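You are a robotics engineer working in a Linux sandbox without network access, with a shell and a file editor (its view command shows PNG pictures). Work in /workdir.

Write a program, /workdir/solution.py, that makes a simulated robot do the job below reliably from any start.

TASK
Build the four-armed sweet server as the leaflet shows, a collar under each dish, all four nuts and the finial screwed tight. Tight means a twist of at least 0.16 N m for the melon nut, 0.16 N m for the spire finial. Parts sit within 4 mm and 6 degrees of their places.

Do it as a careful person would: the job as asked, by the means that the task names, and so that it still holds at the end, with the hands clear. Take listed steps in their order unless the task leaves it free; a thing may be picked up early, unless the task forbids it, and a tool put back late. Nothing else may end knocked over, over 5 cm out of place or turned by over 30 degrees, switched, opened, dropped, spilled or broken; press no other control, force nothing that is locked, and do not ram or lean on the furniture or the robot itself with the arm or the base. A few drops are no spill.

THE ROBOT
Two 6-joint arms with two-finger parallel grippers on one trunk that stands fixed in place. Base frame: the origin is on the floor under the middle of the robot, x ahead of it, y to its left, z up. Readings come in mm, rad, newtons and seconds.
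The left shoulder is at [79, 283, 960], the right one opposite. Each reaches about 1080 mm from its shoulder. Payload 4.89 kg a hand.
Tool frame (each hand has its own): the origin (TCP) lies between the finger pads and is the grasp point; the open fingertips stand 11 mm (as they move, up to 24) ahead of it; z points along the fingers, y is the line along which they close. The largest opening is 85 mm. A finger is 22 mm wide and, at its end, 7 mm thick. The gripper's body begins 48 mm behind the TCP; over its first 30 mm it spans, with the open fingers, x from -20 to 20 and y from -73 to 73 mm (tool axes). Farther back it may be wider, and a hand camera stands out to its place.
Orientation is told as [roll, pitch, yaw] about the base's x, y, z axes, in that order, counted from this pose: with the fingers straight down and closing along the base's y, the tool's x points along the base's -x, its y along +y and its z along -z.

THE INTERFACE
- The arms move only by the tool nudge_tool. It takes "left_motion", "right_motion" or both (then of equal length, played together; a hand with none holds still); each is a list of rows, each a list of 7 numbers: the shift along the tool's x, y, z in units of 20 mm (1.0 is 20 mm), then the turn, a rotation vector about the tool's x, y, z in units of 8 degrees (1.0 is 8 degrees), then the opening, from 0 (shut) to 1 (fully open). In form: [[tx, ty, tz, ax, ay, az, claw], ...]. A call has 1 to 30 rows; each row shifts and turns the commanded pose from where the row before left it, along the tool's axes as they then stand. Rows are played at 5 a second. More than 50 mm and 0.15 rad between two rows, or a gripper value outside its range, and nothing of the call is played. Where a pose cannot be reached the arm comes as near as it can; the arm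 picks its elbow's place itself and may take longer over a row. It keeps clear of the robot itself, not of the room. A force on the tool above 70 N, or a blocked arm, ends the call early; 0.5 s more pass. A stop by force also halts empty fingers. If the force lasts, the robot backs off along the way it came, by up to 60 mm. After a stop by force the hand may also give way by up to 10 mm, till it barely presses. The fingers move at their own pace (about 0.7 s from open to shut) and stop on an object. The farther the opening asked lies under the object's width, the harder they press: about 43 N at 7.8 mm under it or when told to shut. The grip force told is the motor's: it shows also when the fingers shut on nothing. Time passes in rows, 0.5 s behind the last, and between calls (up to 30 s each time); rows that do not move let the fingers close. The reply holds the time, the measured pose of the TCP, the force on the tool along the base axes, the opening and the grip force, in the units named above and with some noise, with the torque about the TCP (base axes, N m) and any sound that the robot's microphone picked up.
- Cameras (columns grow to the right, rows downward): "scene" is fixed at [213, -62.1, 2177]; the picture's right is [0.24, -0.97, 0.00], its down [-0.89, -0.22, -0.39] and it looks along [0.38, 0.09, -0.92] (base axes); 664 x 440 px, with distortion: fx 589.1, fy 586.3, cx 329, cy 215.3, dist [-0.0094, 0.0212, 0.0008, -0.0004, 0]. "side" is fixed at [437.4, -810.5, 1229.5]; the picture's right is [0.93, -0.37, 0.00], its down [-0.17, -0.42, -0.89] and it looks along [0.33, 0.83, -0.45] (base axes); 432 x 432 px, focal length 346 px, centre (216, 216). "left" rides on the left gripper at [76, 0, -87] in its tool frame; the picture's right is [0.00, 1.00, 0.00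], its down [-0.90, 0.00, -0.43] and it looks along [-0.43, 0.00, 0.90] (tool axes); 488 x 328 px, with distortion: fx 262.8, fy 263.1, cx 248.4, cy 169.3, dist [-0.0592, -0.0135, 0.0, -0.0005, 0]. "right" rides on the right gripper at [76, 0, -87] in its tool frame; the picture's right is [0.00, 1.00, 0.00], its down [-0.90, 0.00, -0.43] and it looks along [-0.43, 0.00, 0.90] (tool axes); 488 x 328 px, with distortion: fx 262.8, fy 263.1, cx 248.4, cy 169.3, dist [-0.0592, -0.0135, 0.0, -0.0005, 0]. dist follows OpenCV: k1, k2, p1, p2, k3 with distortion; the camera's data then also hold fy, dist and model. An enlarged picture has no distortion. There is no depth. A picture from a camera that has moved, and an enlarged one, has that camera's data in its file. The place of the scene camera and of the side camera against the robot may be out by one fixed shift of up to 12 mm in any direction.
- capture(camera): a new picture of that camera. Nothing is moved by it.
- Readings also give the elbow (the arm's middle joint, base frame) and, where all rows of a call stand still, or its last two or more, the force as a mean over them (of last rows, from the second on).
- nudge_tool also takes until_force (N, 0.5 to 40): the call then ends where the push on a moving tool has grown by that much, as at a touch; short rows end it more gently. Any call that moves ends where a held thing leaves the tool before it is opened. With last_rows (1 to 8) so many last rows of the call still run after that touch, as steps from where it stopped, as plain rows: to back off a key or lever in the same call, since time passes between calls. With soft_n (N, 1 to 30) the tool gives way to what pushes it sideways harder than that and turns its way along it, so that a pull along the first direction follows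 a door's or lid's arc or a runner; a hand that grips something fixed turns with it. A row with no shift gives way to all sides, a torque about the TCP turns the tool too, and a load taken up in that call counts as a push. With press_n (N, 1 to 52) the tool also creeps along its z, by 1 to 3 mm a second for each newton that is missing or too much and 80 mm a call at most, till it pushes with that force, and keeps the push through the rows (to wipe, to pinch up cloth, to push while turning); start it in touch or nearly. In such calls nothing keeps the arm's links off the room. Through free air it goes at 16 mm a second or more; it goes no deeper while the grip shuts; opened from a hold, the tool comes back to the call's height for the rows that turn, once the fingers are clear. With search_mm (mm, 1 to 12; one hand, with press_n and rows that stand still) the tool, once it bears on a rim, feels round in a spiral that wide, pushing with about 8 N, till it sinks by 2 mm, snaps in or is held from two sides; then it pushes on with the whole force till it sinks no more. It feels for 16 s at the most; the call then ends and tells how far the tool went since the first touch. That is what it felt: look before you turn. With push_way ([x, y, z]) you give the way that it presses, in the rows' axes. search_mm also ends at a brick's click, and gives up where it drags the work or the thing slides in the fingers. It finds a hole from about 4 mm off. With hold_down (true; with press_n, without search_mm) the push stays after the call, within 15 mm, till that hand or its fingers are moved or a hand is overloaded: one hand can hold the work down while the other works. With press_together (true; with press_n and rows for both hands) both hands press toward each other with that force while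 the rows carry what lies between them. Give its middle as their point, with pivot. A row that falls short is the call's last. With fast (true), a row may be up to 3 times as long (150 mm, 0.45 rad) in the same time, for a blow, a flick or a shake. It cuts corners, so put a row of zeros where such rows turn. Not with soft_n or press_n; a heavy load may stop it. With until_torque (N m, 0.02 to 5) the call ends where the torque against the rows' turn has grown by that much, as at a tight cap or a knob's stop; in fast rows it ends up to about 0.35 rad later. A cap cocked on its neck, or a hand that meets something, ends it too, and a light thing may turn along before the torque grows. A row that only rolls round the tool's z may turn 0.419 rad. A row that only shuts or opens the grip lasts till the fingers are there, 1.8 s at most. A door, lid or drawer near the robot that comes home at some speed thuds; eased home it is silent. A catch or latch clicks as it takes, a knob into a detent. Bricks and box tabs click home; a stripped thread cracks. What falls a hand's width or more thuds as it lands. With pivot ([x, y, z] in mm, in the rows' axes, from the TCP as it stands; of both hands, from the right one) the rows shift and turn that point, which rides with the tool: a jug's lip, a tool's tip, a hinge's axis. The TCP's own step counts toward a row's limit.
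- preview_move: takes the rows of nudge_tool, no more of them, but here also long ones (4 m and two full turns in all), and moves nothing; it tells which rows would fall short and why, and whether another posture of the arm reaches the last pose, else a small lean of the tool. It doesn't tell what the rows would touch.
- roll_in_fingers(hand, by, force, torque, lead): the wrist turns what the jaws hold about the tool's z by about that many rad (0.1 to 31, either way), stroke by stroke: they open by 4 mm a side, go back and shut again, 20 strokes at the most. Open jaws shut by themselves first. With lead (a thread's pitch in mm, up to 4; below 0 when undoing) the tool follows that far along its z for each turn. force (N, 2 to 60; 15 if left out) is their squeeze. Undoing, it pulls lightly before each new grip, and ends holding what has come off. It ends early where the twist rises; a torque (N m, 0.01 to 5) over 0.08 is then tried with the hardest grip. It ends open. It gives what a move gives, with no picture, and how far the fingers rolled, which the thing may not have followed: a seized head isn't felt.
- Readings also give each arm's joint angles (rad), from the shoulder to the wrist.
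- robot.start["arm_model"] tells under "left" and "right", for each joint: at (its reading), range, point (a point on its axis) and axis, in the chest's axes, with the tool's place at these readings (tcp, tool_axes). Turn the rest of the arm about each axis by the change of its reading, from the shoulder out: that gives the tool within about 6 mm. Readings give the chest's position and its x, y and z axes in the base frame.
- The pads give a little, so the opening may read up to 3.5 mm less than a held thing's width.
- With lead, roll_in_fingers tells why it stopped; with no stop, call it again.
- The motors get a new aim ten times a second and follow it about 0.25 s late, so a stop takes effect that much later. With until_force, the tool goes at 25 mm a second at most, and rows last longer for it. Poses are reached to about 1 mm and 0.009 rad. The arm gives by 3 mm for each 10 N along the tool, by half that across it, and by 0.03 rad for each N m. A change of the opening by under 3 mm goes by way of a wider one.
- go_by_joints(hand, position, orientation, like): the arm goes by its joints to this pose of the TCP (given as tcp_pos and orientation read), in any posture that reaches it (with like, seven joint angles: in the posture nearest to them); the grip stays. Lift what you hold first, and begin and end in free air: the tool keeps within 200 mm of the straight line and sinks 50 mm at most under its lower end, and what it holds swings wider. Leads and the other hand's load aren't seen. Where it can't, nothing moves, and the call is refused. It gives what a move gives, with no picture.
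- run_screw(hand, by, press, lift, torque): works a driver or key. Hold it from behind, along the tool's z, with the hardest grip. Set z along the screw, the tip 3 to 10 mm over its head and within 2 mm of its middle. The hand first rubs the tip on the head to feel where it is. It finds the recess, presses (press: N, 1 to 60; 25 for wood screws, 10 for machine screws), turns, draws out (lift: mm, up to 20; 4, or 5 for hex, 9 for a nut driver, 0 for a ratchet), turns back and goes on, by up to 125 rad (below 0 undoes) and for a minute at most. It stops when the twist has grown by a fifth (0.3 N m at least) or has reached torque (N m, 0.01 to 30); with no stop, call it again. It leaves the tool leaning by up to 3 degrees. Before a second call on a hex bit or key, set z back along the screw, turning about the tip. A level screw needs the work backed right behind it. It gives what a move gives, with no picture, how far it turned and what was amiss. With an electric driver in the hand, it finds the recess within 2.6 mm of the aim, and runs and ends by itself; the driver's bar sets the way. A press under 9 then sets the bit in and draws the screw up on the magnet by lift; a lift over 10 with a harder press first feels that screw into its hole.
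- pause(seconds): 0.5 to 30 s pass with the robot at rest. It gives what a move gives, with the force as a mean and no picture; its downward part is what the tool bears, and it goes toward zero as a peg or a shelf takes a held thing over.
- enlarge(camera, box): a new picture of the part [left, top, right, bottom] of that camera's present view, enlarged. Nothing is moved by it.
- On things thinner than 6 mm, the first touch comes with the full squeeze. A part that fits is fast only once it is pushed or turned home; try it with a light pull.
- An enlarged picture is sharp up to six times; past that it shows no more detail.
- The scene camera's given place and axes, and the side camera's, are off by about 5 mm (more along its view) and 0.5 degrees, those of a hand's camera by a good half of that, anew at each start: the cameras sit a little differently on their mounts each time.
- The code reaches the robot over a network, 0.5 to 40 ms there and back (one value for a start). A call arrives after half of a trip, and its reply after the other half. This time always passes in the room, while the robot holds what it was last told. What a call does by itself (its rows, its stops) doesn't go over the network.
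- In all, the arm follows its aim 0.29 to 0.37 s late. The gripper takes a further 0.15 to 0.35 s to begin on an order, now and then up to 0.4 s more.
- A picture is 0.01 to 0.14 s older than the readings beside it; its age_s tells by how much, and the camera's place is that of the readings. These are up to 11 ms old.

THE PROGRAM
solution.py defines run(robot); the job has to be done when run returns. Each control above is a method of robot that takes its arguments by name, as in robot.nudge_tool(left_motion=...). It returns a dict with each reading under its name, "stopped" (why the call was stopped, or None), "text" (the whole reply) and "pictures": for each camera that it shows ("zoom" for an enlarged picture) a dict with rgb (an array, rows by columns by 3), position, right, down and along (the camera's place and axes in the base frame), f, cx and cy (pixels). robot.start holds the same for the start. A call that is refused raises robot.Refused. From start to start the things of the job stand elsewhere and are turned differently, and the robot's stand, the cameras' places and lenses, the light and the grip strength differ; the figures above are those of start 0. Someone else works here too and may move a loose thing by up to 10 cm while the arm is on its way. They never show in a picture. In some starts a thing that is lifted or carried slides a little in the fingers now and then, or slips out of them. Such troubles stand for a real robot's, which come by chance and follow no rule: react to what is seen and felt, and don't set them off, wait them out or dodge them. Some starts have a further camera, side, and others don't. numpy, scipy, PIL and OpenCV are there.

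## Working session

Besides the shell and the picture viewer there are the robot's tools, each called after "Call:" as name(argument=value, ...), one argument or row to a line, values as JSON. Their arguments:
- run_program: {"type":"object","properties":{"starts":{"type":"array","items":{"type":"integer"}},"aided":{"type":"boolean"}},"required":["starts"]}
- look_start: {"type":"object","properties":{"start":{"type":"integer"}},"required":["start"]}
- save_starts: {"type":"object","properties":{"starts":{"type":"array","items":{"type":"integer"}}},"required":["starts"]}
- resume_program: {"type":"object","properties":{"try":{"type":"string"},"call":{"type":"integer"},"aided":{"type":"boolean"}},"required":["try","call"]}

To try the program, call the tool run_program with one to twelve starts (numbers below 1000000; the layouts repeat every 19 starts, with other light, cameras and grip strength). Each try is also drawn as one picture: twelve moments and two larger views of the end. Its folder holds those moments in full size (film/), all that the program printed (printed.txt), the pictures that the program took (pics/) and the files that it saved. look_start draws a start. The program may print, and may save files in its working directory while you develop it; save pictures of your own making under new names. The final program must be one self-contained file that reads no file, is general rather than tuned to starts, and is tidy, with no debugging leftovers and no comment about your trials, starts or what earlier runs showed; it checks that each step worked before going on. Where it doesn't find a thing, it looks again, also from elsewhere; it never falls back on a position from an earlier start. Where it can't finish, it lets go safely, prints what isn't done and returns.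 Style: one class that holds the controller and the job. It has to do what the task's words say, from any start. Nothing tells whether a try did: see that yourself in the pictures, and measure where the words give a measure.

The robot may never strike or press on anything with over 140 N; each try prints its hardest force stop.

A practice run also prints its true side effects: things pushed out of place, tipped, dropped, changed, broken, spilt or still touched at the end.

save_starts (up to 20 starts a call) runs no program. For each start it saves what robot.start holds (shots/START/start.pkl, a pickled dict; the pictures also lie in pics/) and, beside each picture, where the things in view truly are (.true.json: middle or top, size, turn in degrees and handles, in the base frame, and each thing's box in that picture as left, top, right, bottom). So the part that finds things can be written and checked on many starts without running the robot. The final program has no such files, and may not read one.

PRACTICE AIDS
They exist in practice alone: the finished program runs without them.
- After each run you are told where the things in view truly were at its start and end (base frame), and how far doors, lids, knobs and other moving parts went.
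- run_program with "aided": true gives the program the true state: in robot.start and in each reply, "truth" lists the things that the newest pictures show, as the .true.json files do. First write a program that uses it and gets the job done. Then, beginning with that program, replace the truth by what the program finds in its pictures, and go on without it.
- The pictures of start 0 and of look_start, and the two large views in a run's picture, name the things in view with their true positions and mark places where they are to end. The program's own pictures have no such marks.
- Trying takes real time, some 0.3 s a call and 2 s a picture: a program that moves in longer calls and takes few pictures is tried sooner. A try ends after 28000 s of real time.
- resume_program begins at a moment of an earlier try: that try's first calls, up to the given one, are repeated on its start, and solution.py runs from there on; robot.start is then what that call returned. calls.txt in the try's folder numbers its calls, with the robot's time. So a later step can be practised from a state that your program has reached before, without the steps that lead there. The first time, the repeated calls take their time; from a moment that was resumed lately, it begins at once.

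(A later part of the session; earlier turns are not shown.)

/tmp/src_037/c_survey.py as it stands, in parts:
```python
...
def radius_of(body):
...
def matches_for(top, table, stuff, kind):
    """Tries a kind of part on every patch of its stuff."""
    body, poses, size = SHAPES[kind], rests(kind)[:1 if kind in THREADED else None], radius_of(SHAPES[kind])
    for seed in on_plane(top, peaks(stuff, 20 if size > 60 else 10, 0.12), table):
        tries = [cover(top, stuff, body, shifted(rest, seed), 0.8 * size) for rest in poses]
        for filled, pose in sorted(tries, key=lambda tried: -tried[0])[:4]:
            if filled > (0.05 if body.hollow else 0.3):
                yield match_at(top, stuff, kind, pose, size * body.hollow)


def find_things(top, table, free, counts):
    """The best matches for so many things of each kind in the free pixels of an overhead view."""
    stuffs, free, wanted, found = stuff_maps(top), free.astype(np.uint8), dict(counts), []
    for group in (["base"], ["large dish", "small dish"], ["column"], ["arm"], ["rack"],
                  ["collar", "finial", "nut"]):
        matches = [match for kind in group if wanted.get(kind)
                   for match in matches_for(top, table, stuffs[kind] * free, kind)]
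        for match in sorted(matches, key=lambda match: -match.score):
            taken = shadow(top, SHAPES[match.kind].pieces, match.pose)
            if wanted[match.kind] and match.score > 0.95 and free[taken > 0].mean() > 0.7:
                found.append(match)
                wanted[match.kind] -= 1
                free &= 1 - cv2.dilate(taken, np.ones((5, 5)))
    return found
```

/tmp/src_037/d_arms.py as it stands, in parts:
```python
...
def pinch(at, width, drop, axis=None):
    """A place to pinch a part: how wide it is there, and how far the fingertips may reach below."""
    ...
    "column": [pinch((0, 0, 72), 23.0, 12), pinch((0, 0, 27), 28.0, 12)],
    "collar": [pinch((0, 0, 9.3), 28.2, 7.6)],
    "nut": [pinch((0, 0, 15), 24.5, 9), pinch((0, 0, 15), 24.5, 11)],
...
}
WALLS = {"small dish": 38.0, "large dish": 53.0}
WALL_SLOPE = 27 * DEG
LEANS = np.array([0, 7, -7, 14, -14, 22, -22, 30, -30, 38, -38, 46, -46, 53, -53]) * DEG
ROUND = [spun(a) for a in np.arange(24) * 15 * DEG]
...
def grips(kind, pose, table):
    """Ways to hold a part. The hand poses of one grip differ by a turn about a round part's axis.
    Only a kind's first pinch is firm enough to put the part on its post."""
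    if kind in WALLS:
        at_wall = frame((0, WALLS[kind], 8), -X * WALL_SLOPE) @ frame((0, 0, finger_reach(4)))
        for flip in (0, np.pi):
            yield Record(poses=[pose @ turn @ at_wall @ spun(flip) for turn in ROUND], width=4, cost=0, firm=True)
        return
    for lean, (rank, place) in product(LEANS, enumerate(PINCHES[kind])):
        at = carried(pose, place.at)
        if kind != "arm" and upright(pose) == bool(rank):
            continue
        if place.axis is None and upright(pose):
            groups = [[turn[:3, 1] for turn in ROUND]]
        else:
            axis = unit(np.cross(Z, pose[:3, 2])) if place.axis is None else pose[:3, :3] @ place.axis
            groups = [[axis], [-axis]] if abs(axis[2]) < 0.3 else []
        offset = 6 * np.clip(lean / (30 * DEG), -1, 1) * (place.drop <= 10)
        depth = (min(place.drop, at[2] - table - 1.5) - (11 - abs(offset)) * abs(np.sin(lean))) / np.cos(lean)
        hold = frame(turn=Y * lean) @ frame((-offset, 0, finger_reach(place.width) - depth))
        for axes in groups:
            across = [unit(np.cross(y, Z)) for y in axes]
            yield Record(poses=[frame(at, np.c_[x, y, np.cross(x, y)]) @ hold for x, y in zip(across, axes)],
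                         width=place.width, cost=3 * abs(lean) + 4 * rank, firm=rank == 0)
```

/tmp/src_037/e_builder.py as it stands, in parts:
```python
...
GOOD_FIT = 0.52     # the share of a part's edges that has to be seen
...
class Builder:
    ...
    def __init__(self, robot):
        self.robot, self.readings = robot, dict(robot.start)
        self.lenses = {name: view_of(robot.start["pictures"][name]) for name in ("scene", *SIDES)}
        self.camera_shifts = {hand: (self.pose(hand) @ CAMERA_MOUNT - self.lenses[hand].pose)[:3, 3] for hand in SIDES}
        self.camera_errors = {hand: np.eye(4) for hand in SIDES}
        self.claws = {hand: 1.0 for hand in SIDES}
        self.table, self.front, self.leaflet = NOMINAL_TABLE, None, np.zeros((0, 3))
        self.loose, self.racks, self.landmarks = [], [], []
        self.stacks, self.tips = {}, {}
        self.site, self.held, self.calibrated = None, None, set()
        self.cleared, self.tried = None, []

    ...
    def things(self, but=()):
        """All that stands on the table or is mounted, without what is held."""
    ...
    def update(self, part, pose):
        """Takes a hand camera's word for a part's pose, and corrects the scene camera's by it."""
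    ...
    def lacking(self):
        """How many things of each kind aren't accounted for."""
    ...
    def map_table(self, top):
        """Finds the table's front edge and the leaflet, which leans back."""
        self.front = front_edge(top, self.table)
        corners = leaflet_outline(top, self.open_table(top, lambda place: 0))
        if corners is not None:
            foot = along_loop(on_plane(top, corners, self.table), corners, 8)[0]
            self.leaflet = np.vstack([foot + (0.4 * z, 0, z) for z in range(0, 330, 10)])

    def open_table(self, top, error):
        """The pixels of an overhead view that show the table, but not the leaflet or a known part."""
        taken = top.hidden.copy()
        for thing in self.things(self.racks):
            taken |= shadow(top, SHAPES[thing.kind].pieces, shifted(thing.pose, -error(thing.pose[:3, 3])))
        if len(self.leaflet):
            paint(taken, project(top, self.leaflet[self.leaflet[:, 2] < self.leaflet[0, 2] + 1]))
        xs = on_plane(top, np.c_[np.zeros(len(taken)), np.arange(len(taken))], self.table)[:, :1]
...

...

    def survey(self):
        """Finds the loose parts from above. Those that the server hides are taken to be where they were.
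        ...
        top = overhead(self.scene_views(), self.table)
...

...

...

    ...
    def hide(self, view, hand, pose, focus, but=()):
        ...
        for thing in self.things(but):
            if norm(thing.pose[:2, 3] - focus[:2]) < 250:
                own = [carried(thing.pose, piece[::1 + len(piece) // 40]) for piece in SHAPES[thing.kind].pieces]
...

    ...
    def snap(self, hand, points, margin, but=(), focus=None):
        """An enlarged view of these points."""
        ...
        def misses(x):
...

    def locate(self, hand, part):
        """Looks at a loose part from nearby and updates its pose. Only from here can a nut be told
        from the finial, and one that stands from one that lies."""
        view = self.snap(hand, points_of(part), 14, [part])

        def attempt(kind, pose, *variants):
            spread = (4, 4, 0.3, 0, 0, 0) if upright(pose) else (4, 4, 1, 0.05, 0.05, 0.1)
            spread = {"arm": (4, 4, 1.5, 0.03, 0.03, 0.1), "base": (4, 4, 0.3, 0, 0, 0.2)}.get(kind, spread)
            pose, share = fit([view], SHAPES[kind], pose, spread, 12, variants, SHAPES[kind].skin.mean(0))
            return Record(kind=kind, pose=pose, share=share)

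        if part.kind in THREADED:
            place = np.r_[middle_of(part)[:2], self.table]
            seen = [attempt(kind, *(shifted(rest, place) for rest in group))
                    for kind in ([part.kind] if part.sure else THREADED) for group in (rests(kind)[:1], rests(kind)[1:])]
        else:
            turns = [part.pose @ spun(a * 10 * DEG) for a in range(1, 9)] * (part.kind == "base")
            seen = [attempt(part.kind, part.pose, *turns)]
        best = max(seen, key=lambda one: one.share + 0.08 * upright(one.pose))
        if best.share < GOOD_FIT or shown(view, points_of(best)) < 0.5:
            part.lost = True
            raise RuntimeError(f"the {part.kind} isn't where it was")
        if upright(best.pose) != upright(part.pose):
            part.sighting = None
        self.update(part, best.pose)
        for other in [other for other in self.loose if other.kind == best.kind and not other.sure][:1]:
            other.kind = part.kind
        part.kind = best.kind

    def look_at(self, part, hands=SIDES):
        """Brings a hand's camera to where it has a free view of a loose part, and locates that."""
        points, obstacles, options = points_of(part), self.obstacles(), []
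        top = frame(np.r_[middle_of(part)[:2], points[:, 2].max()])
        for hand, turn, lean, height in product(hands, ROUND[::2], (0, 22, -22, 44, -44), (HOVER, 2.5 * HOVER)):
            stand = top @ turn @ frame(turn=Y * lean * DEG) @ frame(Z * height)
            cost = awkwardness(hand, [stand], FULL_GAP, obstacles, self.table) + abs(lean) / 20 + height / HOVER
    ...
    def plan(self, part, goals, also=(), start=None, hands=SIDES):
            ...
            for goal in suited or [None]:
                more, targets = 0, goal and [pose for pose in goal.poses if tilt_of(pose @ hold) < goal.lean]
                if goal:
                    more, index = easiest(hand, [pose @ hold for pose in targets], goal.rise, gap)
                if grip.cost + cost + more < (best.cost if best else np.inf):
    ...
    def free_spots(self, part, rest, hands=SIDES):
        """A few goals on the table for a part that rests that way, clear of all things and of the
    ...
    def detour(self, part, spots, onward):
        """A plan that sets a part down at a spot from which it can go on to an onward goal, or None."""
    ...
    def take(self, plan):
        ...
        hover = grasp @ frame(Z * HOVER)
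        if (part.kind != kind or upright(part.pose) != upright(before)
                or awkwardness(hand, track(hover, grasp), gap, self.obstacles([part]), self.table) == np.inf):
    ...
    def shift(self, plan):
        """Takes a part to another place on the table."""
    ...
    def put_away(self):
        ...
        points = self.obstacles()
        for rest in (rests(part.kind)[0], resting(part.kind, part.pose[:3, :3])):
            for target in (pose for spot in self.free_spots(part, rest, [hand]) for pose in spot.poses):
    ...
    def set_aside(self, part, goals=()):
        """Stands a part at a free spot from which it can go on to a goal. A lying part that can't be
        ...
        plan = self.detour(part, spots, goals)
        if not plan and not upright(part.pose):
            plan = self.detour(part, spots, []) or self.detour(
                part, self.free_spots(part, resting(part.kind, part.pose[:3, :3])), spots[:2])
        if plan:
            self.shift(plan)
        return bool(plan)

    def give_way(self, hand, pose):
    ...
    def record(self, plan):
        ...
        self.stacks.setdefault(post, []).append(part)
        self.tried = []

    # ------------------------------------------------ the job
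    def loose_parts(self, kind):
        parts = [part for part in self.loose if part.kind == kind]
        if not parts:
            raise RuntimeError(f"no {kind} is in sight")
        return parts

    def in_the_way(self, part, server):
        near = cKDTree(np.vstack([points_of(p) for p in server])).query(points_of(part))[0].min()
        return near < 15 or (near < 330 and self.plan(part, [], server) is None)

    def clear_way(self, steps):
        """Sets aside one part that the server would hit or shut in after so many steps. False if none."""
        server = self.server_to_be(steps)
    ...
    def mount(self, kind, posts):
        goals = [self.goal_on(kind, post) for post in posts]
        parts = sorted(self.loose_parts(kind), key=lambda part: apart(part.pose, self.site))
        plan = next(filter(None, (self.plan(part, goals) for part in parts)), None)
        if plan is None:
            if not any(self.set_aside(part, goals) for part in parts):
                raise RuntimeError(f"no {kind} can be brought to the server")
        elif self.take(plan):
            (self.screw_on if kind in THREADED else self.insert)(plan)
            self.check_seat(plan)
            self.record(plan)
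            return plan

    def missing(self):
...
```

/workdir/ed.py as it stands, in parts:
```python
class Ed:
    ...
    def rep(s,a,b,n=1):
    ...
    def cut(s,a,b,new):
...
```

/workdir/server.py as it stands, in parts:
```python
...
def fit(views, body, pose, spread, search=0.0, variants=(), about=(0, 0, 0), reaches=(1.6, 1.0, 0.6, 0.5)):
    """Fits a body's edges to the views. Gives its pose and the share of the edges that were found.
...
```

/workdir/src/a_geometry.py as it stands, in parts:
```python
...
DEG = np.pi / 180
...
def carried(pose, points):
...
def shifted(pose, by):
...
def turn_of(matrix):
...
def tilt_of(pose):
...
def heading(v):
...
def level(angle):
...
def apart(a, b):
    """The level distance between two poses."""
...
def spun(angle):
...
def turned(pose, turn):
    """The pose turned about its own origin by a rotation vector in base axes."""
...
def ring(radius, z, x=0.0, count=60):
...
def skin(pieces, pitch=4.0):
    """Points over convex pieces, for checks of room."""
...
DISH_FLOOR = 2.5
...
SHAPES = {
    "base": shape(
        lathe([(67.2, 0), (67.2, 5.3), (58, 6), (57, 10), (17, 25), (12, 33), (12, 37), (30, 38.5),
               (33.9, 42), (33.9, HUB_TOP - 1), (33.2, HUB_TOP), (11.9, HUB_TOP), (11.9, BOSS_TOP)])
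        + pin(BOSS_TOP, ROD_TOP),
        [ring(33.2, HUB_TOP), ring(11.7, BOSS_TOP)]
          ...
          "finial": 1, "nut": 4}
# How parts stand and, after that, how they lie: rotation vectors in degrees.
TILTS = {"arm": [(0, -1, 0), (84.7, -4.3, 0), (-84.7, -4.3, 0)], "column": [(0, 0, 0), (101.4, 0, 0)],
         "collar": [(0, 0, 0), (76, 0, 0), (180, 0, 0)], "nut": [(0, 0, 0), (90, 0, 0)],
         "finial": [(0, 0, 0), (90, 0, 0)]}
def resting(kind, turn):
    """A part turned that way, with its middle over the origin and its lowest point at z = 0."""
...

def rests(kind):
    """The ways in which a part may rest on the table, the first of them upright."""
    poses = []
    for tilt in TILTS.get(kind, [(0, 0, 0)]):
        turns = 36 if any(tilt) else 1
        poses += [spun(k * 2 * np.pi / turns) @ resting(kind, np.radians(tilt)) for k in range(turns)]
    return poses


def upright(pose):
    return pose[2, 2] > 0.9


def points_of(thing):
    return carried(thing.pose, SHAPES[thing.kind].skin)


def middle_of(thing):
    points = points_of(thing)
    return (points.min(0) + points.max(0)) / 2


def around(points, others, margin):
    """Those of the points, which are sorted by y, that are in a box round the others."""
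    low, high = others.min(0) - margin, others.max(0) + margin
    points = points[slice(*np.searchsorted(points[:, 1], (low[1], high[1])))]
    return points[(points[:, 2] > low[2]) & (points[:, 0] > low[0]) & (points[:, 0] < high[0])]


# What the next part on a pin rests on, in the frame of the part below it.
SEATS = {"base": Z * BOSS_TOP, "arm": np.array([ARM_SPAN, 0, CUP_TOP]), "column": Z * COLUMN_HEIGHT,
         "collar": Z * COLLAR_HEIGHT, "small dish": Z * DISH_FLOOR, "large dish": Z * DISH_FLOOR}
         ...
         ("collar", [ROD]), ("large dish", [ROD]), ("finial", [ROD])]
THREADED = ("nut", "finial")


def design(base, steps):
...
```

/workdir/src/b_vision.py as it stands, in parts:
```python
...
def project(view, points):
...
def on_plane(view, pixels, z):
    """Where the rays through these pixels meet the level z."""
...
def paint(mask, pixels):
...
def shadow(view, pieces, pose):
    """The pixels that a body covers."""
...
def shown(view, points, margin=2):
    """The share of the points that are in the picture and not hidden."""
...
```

View /workdir/pics/m.jpg

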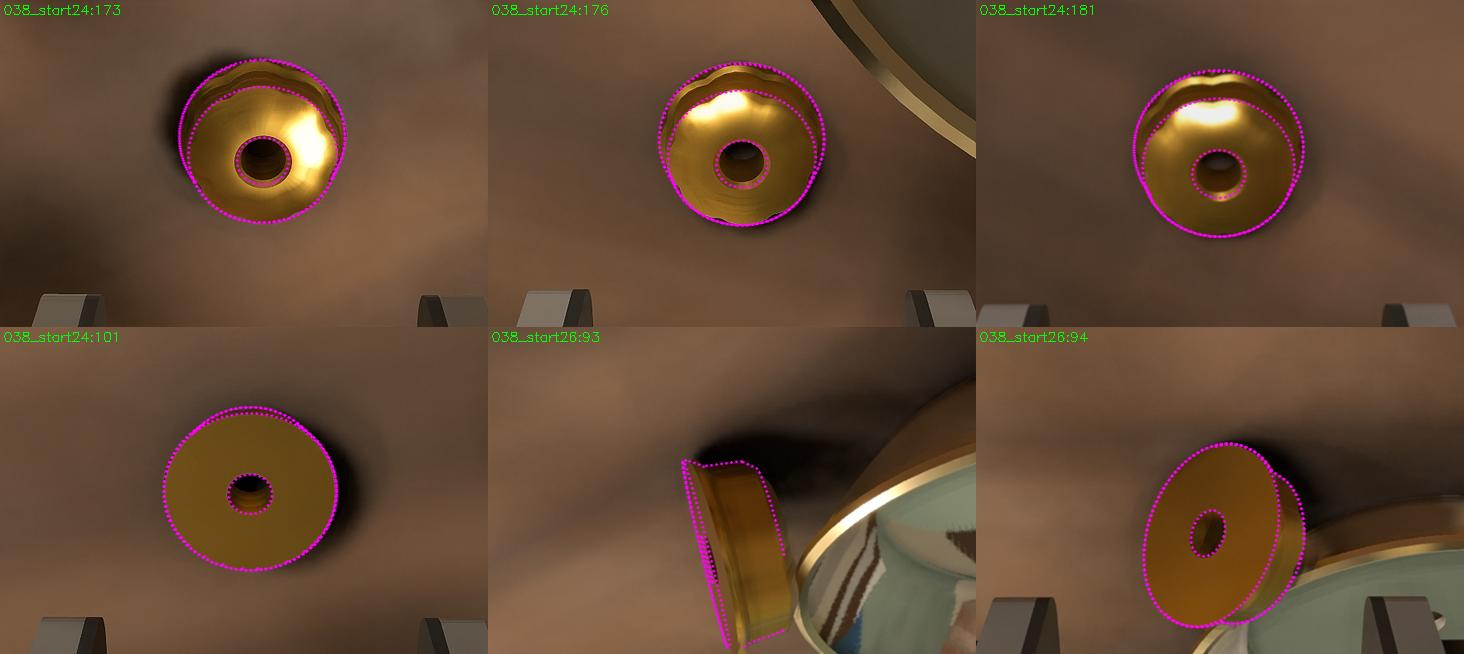

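```bash
cd /workdir && python - <<'E'
from ed import Ed
with Ed('src/a_geometry.py') as e:
    e.cut('def rests(kind):','def points_of(','''def rests(kind):
    """The ways in which a part may rest on the table, the first of them upright."""
    return [resting(kind, np.radians(tilt)) for tilt in TILTS.get(kind, [(0, 0, 0)])]


def all_round(rest):
    """A resting pose in all its turns about the vertical; just one if its own axis is vertical."""
    return [spun(k * 10 * DEG) @ rest for k in range(1 if np.allclose(rest[:2, 2], 0) else 36)]


def leaning(kind, pose):
    """Poses in which a part may lean on something or lie on it. A small part may have tumbled any way."""
    tilts, lifts = ((15, 30, 45, 60, 105, 125, 145, 165), [0]) if kind in SMALL else ((0, 9, 18, 28), (0, 10, 20))
    start = np.eye(4) if kind in SMALL else pose
    return [shifted(resting(kind, turned(start, level(way * DEG) * tilt * DEG)[:3, :3]), Z * lift)
            for tilt, lift in product(tilts, lifts) for way in range(0, 360 if tilt else 1, 20)]


def upright(pose):
    return pose[2, 2] > 0.9


def plumb(pose):
    return abs(pose[2, 2]) > 0.99


def lowest(kind, pose):
    return carried(pose, np.vstack(SHAPES[kind].pieces))[:, 2].min()


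''')
    e.rep('THREADED = ("nut", "finial")\n','')
    e.rep('''# How parts stand and''','''THREADED = ("nut", "finial")
SMALL = ("collar", *THREADED)
# How parts stand and''')
with Ed('src/c_survey.py') as e:
    e.rep('''    body, poses, size = SHAPES[kind], rests(kind)[:1 if kind in THREADED else None], radius_of(SHAPES[kind])
''','''    body, size = SHAPES[kind], radius_of(SHAPES[kind])
    poses = [pose for rest in rests(kind)[:1 if kind in SMALL else None] for pose in all_round(rest)]
''')
    e.rep('''["arm"], ["rack"],
                  ["collar", "finial", "nut"]):''','''["arm"], ["rack"], SMALL):''')
with Ed('src/d_arms.py') as e:
    e.rep('''"collar": [pinch((0, 0, 9.3), 28.2, 7.6)],''','''"collar": [pinch((0, 0, 9.3), 28.2, 7.6), pinch((0, 0, 6), 27.5, 10)],''')
    e.rep('''    Only a kind's first pinch is firm enough to put the part on its post."""
''','''    Only a kind's first pinch, on a part that stands true, is firm enough to put it on its post."""
    floor = max(table, lowest(kind, pose))
''')
    e.rep('''            yield Record(poses=[pose @ turn @ at_wall @ spun(flip) for turn in ROUND], width=4, cost=0, firm=True)''',
          '''            yield Record(poses=[pose @ turn @ at_wall @ spun(flip) for turn in ROUND], width=4, cost=0,
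                         firm=plumb(pose))''')
    e.rep("if place.axis is None and upright(pose):","if place.axis is None and plumb(pose):")
    e.rep("at[2] - table - 1.5","at[2] - floor - 1.5")
    e.rep("firm=rank == 0)",'firm=rank == 0 and plumb(pose))')
with Ed('src/e_builder.py') as e:
    e.rep("self.cleared, self.tried = None, []","self.cleared, self.tried, self.misses = None, [], []")
    e.cut("    def open_table(","    def survey(",'''    def misses_at(self, place):
        """How often a hand camera has lately looked at a place in vain."""
        return sum(norm((place - miss)[:2]) < 20 for miss in self.misses)

    def open_table(self, top, error, in_dishes=False):
        """The pixels of an overhead view that show the table and, if asked for, the insides of dishes.
        Places where the hand cameras have made out nothing time and again are left out."""
        taken = np.zeros_like(top.hidden)
        for thing in sorted(self.things(self.racks), key=lambda thing: thing.pose[2, 3]):
            mask = shadow(top, SHAPES[thing.kind].pieces, shifted(thing.pose, -error(thing.pose[:3, 3])))
            taken[mask > 0] = not (in_dishes and thing.kind in WALLS)
        for miss in self.misses:
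            if self.misses_at(miss) > 2:
                paint(taken, project(top, ring(15, 8) + miss - error(miss)))
        if len(self.leaflet):
            paint(taken, project(top, self.leaflet[self.leaflet[:, 2] < self.leaflet[0, 2] + 1]))
        xs = on_plane(top, np.c_[np.zeros(len(taken)), np.arange(len(taken))], self.table)[:, :1]
        return (xs > self.front - 25) & (cv2.dilate(taken | top.hidden, np.ones((7, 7))) == 0)

    def into_dish(self, top, part, error):
        """A small part's pose, moved along the line of sight onto the floor of any dish that it is seen in."""
        middle = middle_of(part)
        for dish in sorted(self.things(), key=lambda thing: -thing.pose[2, 3]):
            place = on_plane(top, project(top, middle), middle[2] + dish.pose[2, 3] + DISH_FLOOR - self.table)
            if part.kind in SMALL and within(dish, place + error(place)):
                return shifted(part.pose, place - middle)
        return part.pose

    def add_things(self, top, error=np.zeros_like):
        """Adds what an overhead view shows of the lacking things. The scene camera's has an error."""
        for in_dishes in (False, True):
            counts = {kind: count for kind, count in self.lacking().items() if not (in_dishes and kind in WALLS)}
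            for thing in find_things(top, self.table, self.open_table(top, error, in_dishes), counts):
                seen = self.into_dish(top, thing, error) if in_dishes else thing.pose
                thing.sighting = None if error is np.zeros_like else seen
                thing.pose, thing.table, thing.sure, thing.lost = shifted(seen, error(seen[:3, 3])), self.table, False, False
                (self.racks if thing.kind == "rack" else self.loose).append(thing)

''')
    e.rep("self.open_table(top, lambda place: 0)","self.open_table(top, np.zeros_like)")
    e.rep("if norm(thing.pose[:2, 3] - focus[:2]) < 250:","if norm(thing.pose[:2, 3] - focus[:2]) < 250 and not within(thing, focus):")
    e.cut("    def locate(self","    def look_at(",'''    def locate(self, hand, part):
        """Looks at a loose part from nearby and updates its pose. Only from here can a nut be told from
        the finial, and which way up a small part is."""
        view = self.snap(hand, points_of(part), 14, [part])
        floor = lowest(part.kind, part.pose)
        place = np.r_[middle_of(part)[:2], floor if part.kind in SMALL and floor > self.table + 1.5 else self.table]
        kinds = THREADED if part.kind in THREADED and not part.sure else [part.kind]

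        def attempt(kind, poses, leans=False):
            spread = (4, 4, 0.3, 0, 0, 0) if plumb(poses[0]) else (4, 4, 1, 0.05, 0.05, 0.1)
            spread = {"arm": (4, 4, 1.5, 0.03, 0.03, 0.1), "base": (4, 4, 0.3, 0, 0, 0.2)}.get(kind, spread)
            pose, share = fit([view], SHAPES[kind], poses[0], (4, 4, 3, 0.15, 0.15, 0.15) if leans else spread, 12,
                              poses[1:], SHAPES[kind].skin.mean(0), (3, 2) * leans + (1.6, 1.0, 0.6, 0.5))
            return Record(kind=kind, pose=pose, share=share - 0.15 * leans)

        if part.kind in SMALL:
            seen = [attempt(kind, [shifted(pose, place) for pose in all_round(rest)])
                    for kind in kinds for rest in rests(kind)]
        else:
            seen = [attempt(part.kind, [part.pose @ spun(a * 10 * DEG) for a in range(9 if part.kind == "base" else 1)])]
        if part.kind != "base" and max(one.share for one in seen) < 0.7:
            seen += [attempt(kind, [shifted(pose, place) for pose in leaning(kind, part.pose)], True) for kind in kinds]
        best = max(seen, key=lambda one: one.share + 0.08 * (upright(one.pose) and plumb(one.pose)))
        if best.share < GOOD_FIT or shown(view, points_of(best)) < 0.5:
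            part.lost = True
            self.misses.append(place)
            raise RuntimeError(f"the {part.kind} isn't where it was")
        if best.pose[:3, 2] @ part.pose[:3, 2] < 0.98:
            part.sighting = None
        self.update(part, best.pose)
        for other in [other for other in self.loose if other.kind == best.kind and not other.sure][:1]:
            other.kind = part.kind
        part.kind = best.kind

''')
    e.rep('''                more, targets = 0, goal and [pose for pose in goal.poses if tilt_of(pose @ hold) < goal.lean]
                if goal:
''','''                more, targets = 0, goal and goal.poses
                if goal:
                    if part.kind != "arm" and not plumb(targets[0]):  # a round part is laid with the pinch level
                        targets = [pose @ spun(half - heading(hold[:3, 1])) for pose in targets for half in (0, np.pi)]
                    targets = [pose for pose in targets if tilt_of(pose @ hold) < goal.lean]
''')
    e.rep("if (part.kind != kind or upright(part.pose) != upright(before)","if (part.kind != kind or norm(turn_of(part.pose @ inv(before))) > 10 * DEG")
    e.rep("for rest in (rests(part.kind)[0], resting(part.kind, part.pose[:3, :3])):","for rest in rests(part.kind):")
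    e.rep('''        if not plan and not upright(part.pose):
            plan = self.detour(part, spots, []) or self.detour(
                part, self.free_spots(part, resting(part.kind, part.pose[:3, :3])), spots[:2])
        if plan:
            self.shift(plan)
        return bool(plan)
''','''        if not plan and not (upright(part.pose) and plumb(part.pose)):
            plan = self.detour(part, spots, [])
            for rest in rests(part.kind)[1:]:
                plan = plan or self.detour(part, self.free_spots(part, rest), spots[:2])
        if plan:
            self.shift(plan)
        return bool(plan)

    def make_room(self, part):
        """Sets aside a loose thing that hems a part in. False if there is none."""
        near = cKDTree(points_of(part))
        gaps = [(near.query(points_of(other))[0].min(), other) for other in self.loose
                if other is not part and other.kind != "base" and not within(other, middle_of(part))]
        return any(self.set_aside(other) for gap, other in sorted(gaps, key=lambda pair: pair[0]) if gap < 40)
''')
    e.rep("        self.tried = []\n","        self.tried, self.misses = [], []\n")
    e.rep('''        if not parts:
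            raise''','''        if not parts:
            self.misses = []
            raise''')
    e.rep('''        return near < 15 or (near < 330''','''        if near < 15 or any(within(dish, middle_of(part)) for dish in self.things([part])):
            return True
        return (near < 330''')
    e.rep("(near < 330 and self.plan(part, [], server) is None)","near < 330 and self.plan(part, [], server) is None")
    e.rep('''"""Sets aside one part that the server would hit or shut in after so many steps. False if none."""''','''"""Sets aside one part that lies in a dish, or that the server would hit or shut in after so many
        steps. False if there is none."""''')
    e.rep('''        parts = sorted(self.loose_parts(kind), key=lambda part: apart(part.pose, self.site))
        plan = next(filter(None, (self.plan(part, goals) for part in parts)), None)
        if plan is None:
            if not any(self.set_aside(part, goals) for part in parts):
''','''        parts = sorted(self.loose_parts(kind),
                       key=lambda part: apart(part.pose, self.site) + 1000 * self.misses_at(middle_of(part)))
        if self.misses_at(middle_of(parts[0])) > 1 and self.make_room(parts[0]):
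            self.misses = []
            return
        plan = next(filter(None, (self.plan(part, goals) for part in parts)), None)
        if plan is None:
            if not any(self.set_aside(part, goals) for part in parts) and not any(map(self.make_room, parts)):
''')
    e.rep('''            self.record(plan)
            return plan
''','''            self.record(plan)
''')
with Ed('src/a_geometry.py') as e:
    e.rep('''def around(points''','''def within(dish, place):
    """Whether a place is over a dish's floor, inside its wall."""
    return dish.kind in WALLS and norm(place[:2] - dish.pose[:2, 3]) < WALLS[dish.kind] and place[2] > dish.pose[2, 3]


def around(points''')
    e.rep('''THREADED = ("nut", "finial")
''','''WALLS = {"small dish": 38.0, "large dish": 53.0}  # how far out the middle of a dish's wall is
THREADED = ("nut", "finial")
''')
with Ed('src/d_arms.py') as e:
    e.rep('''WALLS = {"small dish": 38.0, "large dish": 53.0}\n''','')
E
python build.py; grep -n "rests(\|upright(" src/*.py | cut -c1-170; cat t_find.py; cat t_show.py
```

```text
src/a_geometry.py:219:def rests(kind):
src/a_geometry.py:237:def upright(pose):
src/c_survey.py:103:    spread = (5, 5, 0.1, 0.01, 0.01, 0.1) if kind == "arm" or not upright(pose) else (5, 5, 0.1, 0, 0, 0)
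src/c_survey.py:113:    poses = [pose for rest in rests(kind)[:1 if kind in SMALL else None] for pose in all_round(rest)]
src/d_arms.py:169:        if kind != "arm" and upright(pose) == bool(rank):
src/e_builder.py:283:        part = min((part for part in self.loose if part.kind in ("collar", "column", "nut") and upright(part.pose)),
src/e_builder.py:335:                    for kind in kinds for rest in rests(kind)]
src/e_builder.py:340:        best = max(seen, key=lambda one: one.share + 0.08 * (upright(one.pose) and plumb(one.pose)))
src/e_builder.py:563:            if part.kind != "arm" and upright(spot.poses[0]):
src/e_builder.py:671:        for rest in rests(part.kind):
src/e_builder.py:699:        spots = self.free_spots(part, rests(part.kind)[0], hands or SIDES)
src/e_builder.py:701:        if not plan and not (upright(part.pose) and plumb(part.pose)):
src/e_builder.py:703:            for rest in rests(part.kind)[1:]:
from t_mos2 import *
from truth import truth
import time
NAMES={'sweet server base':'base','scroll arm':'arm','leaf collar':'collar','small sweet dish':'small dish','large sweet dish':'large dish','flanged column':'column'}
def raw2(t):
    v=raw(t);v.hidden=np.zeros(v.rgb.shape[:2],np.uint8);return v
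def survey(s):
    d=load(s);top=overhead([raw2(t) for t in [d['full']]+d['scene']],740)
    fr,ri,le=front_edge(top,740),-899,839
    g=on_plane(top,np.dstack(np.meshgrid(*map(np.arange,top.rgb.shape[1::-1]))),740)
    on=(g[...,0]>fr-25)&(g[...,1]>ri)&(g[...,1]<le)&(top.hidden==0)
    lf=leaflet_outline(top,on);m=np.zeros_like(top.hidden)
    if lf is not None: paint(m,lf)
    return top,(fr,ri,le),lf,find_things(top,740,on&(cv2.dilate(m,np.ones((7,7)))==0),COUNTS)
if __name__=='__main__':
    ims=[];out={}
    for s in map(int,sys.argv[1:]):
        t0=time.time();top,e,lf,F=survey(s);out[s]=(e,None if lf is None else on_plane(top,lf,740),F)
        pickle.dump(out[s],open(f'shots/{s}/found.pkl','wb'))
        err=[];bad=[]
        for t in truth(s):
            k=NAMES[t['name']];c=[(carried(f.pose,np.array([48.7,0,24]))if k=='arm' else f.pose[:3,3])[:2]-t['centre'][:2] for f in F if f.kind==k]
            c=min(c,key=norm) if c else np.array([99,99]); err.append(c)
        err=np.array(err);med=np.median(err,0)
        print(s,'%.0fs'%(time.time()-t0),np.round(e),len(F),'off',med,'max %.1f'%norm(err-med,axis=1).max(),' '.join('%s%.2f'%(k[:3],min([f.score for f in F if f.kind==k]+[9])) for k in COUNTS))
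        im=overlay(top,[(SHAPES[f.kind],f.pose) for f in F])
        for f in F: cv2.putText(im,f.kind[:3],tuple(project(top,f.pose[:3,3]).astype(int)+[18,0]),0,.7,(0,255,0),2)
        if lf is not None: cv2.polylines(im,[lf],True,(255,0,0),3)
        cv2.polylines(im,[project(top,np.array([[1240,e[1],740],[e[0],e[1],740],[e[0],e[2],740],[1240,e[2],740]])).astype(int)],False,(255,0,0),2)
        Image.fromarray(im).save(f'pics/f{s}.png')
from t_lay import *
ims=[]
for n in sys.argv[1:]:
    b=Builder.__new__(Builder);vars(b).update(pickle.load(open(f'/tmp/dry{n}.pkl' if n.isdigit() else 'runs/'+n,'rb')))
    ims.append(cv2.resize(draw(b.things(),b.front,b.leaflet,n),None,fx=2,fy=2))
sheet(ims,'pics/lay.png',1)
```

```bash
cd /workdir && ls && wc -l src/*.py server.py && cat dev.py clumsy.py solution.py
```

```text
__pycache__
build.py
cal0.npy
cal1.npy
cal1.py
clumsy.py
dbg.py
dev.py
ed.py
find_all.sh
grid.py
kin.py
log.txt
maps.py
mont.py
pics
runs
safe_v1.py
safe_v2.py
server.py
shots
solution.py
src
start0
t_dim.py
t_dry.py
t_fg.py
t_find.py
t_geo.py
t_lay.py
t_mos.py
t_mos2.py
t_plan.py
t_rack.py
t_show.py
t_st.py
truth.py
vis0.py
xlib.py
   289 src/a_geometry.py
   202 src/b_vision.py
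   133 src/c_survey.py
   182 src/d_arms.py
   970 src/e_builder.py
  1776 server.py
  3552 total
"""development wrapper: logs, overlays, checkpoints"""
import sys,os,pickle,time,traceback
sys.path.insert(0,'/workdir')
import server
from server import *
from dbg import overlay,sheet
from PIL import Image
np.set_printoptions(precision=2,suppress=True,linewidth=200)
LOG=open('log.txt','a',buffering=1)
def log(*a): print(*a,file=LOG)
server.print=lambda *a:(a[0][0].isupper() and print(f'#{G.tap.n}',*[str(x)[:170] for x in a]),log('!!',*a))
class Tap:
    def __init__(s,robot,n=0): s.r=robot;s.n=n;s.start=robot.start;s.Refused=robot.Refused;s.verbose=False;s.t=0
    def __getattr__(s,name):
        f=getattr(s.r,name)
        def g(**k):
            s.n+=1;r=f(**k);s.t=r.get('t',s.t)
            h=k.get('hand') or ('left' if 'left_motion' in k else 'right')
            if name not in('enlarge','capture'):
                who=[];fr=sys._getframe(1)
                while fr and len(who)<3:
                    if fr.f_code.co_name not in('call','slide','go','w','<lambda>'): who.append(fr.f_code.co_name)
                    fr=fr.f_back
                extra=[l for l in r['text'].split('\n') if l.strip() and 'joints allow' not in l and not l.startswith(('left_','right_','chest','t:')) and not (r['stopped'] and r['stopped'] in l)]
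                line=f'  #{s.n} {name[:4]} {h[0]} t{r["t"]:.0f} w{time.time()-G.t0:.0f} {np.array(r[h+"_tcp_pos"])} F{np.array(r[h+"_ft_force"])} g{r[h+"_finger_gap"]} {"<".join(who[:2])} '+(r['stopped'] or '').replace('the force on the tool changed by as much as was asked','TOUCH').split(';')[0][:150]+(' '+str(extra)[:400] if extra else '')
                log(line)
                if s.verbose: print(line)
            return r
        return g
G=Record(tap=None,k=0,quiet=False)
_fit=server.fit
def fit_logged(views,body,pose,spread,*a,**k):
    out=_fit(views,body,pose,spread,*a,**k)
    if hasattr(views[0],'hand') and not(sys._getframe(2).f_code.co_name=='<genexpr>' and sys._getframe(4).f_code.co_name!='locate' and sys._getframe(3).f_code.co_name=='measure_grip'):
        who=sys._getframe(1).f_code.co_name;who=sys._getframe(2).f_code.co_name if who.startswith(('<','attempt')) else who
        name=next((n for n,b in SHAPES.items() if b.pieces[0] is body.pieces[0]),'pin')
        ab=np.array(k.get('about',a[2] if len(a)>2 else (0,0,0)),float);G.k+=1
        d=carried(out[0],ab)-carried(pose,ab)
        log(f'  fit{G.k} #{G.tap.n} {who} {name} {out[1]:.2f} d',d,'w',np.degrees(turn_of(out[0]@inv(pose))).round(1))
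        for j,v in enumerate(views):
            w=changed(v,rgb=(v.rgb*np.where(v.hidden[...,None]>0,np.array([.7,.7,1]),1)).astype(np.uint8))
            Image.fromarray(overlay(w,[(body,out[0])],f'{G.k} {who} {name} {out[1]:.2f}')).save(f'fit{G.k:03d}{"abc"[j]}.jpg',quality=88)
        pickle.dump(([changed(v,tones=None,rgb=cv2.imencode('.png',v.rgb)[1],hidden=cv2.imencode('.png',v.hidden)[1]) for v in views],name,changed(body,tree=None) if name=='pin' or body is not SHAPES[name] else None,pose,spread,a,k,out),open(f'fit{G.k:03d}.pkl','wb'))
    return out
server.fit=fit_logged
def save(b,tag,quiet=False):
    d={k:v for k,v in vars(b).items() if k not in('robot',)}
    d['readings']={k:v for k,v in d['readings'].items() if k!='pictures'}
    d['lenses']={k:changed(v,tones=None,rgb=np.zeros(v.rgb.shape,bool)[...,:0],hidden=None) for k,v in d['lenses'].items()}
    pickle.dump(d,open(f'state_{b.robot.n}.pkl','wb'));l=f'== {tag} call {b.robot.n} t {b.robot.t:.0f} wall {time.time()-G.t0:.0f}';log(l);quiet or print(l)
def begin(robot,state=None,cls=None):
    G.t0=time.time();cls=cls or Builder
    if state is None:
        G.tap=Tap(robot);return cls(G.tap)
    G.tap=Tap(robot,int(state.split('_')[-1][:-4]));b=cls.__new__(cls)
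    vars(b).update(pickle.load(open('/workdir/runs/'+state,'rb')));b.robot=G.tap
    vars(b).setdefault('calibrated',set(SIDES))
    return b
_record=Builder.record
def record_logged(s,plan):
    _record(s,plan);log(f'** {plan.part.kind} on {plan.goal.post} {plan.hand} #{s.robot.n} wall {time.time()-G.t0:.0f}')
Builder.record=record_logged
_survey=Builder.survey
def survey_logged(s):
    before=[id(p) for p in s.loose];keep=list(s.loose);_views=s.scene_views;V=[]
    def views(): V.extend(_views());return V
    pickle.dump({k:v for k,v in vars(s).items() if k not in('robot','readings','lenses')},open(f'pre_{s.robot.n}.pkl','wb'));n=s.robot.n
    s.scene_views=views
    try: _survey(s)
    finally: del s.scene_views
    top=overhead(V,s.table);pickle.dump([changed(v,tones=None,rgb=cv2.imencode('.png',v.rgb)[1],hidden=None) for v in V],open(f'scene_{n}.pkl','wb'))
    new=[p for p in s.loose if id(p) not in before]
    Image.fromarray(overlay(top,[(SHAPES[p.kind],shifted(p.pose,-s.scene_error(p.pose[:3,3]))) for p in new])).save(f'survey_{n}.jpg',quality=90)
    if keep: log('  survey',n,[(p.kind,p.pose[:2,3].round().tolist(),round(tilt_of(p.pose)/DEG),round(p.score,2)) for p in new])
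Builder.survey=survey_logged
_act=Builder.act
def act_logged(s):
    save(s,'act',quiet=True)
    try: _act(s)
    except RuntimeError: log(''.join(traceback.format_exc().split('\n')[i].strip().split(', in ')[-1]+'>' for i in range(3,len(traceback.format_exc().split('\n'))-2) if 'File' in traceback.format_exc().split('\n')[i]));raise
Builder.act=act_logged
"""practice only: opens the fingers now and then while carrying, and skips the long screwing"""
from dev import *
class Clumsy(Builder):
    chance={'arm':.3,'column':.5,'collar':.4,'small dish':.3,'large dish':.4,'nut':.5,'finial':.7};most=2
    def setup(s,seed): s.rng=np.random.default_rng(seed);s.drops=Counter();s.armed=None;return s
    def take(s,plan):
        s.armed=None;ok=Builder.take(s,plan);k=plan.part.kind
        if ok and s.rng.random()<s.chance[k] and s.drops[k]<s.most+(k=='nut'): s.armed=int(s.rng.integers(0,14))
        return ok
    def call(s,control,**a):
        if control=='nudge_tool' and s.held and getattr(s,'armed',None) is not None and sys._getframe(2).f_code.co_name=='travel':
            key=s.held.hand+'_motion'
            if key in a:
                rows=a[key];k=min(s.armed,len(rows)-1);s.armed=None;s.drops[s.held.part.kind]+=1
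                a[key]=rows[:k]+[r[:6]+[(s.held.width+7)/85] for r in (rows[k:]+[[0]*7]*3)[:3]]
                a[key]=a[key][:30];Builder.call(s,control,**a)
                server.print(f'Dropped {s.held.part.kind} at {s.pose(s.held.hand)[:3,3].round()} lean {tilt_of(s.pose(s.held.hand))/DEG:.0f}')
                r=dict(Builder.call(s,control,**{key:[[0]*7]}));r['stopped']='left the tool';return r
        return Builder.call(s,control,**a)
    def measure_post(s,*a,**k):
        out=Builder.measure_post(s,*a,**k);s.armed=None;return out
    def screw_on(s,plan): s.start_thread(plan);s.let_go()
    def check_seat(s,plan):
        if plan.part.kind not in THREADED: Builder.check_seat(s,plan)
import sys; sys.path.insert(0,'/workdir')
from clumsy import *
def run(robot):
    b=begin(robot,cls=Clumsy).setup(int(robot.start['pictures']['scene']['rgb'].sum())%1000)
    b.run()
    print('wall',round(time.time()-G.t0))
```

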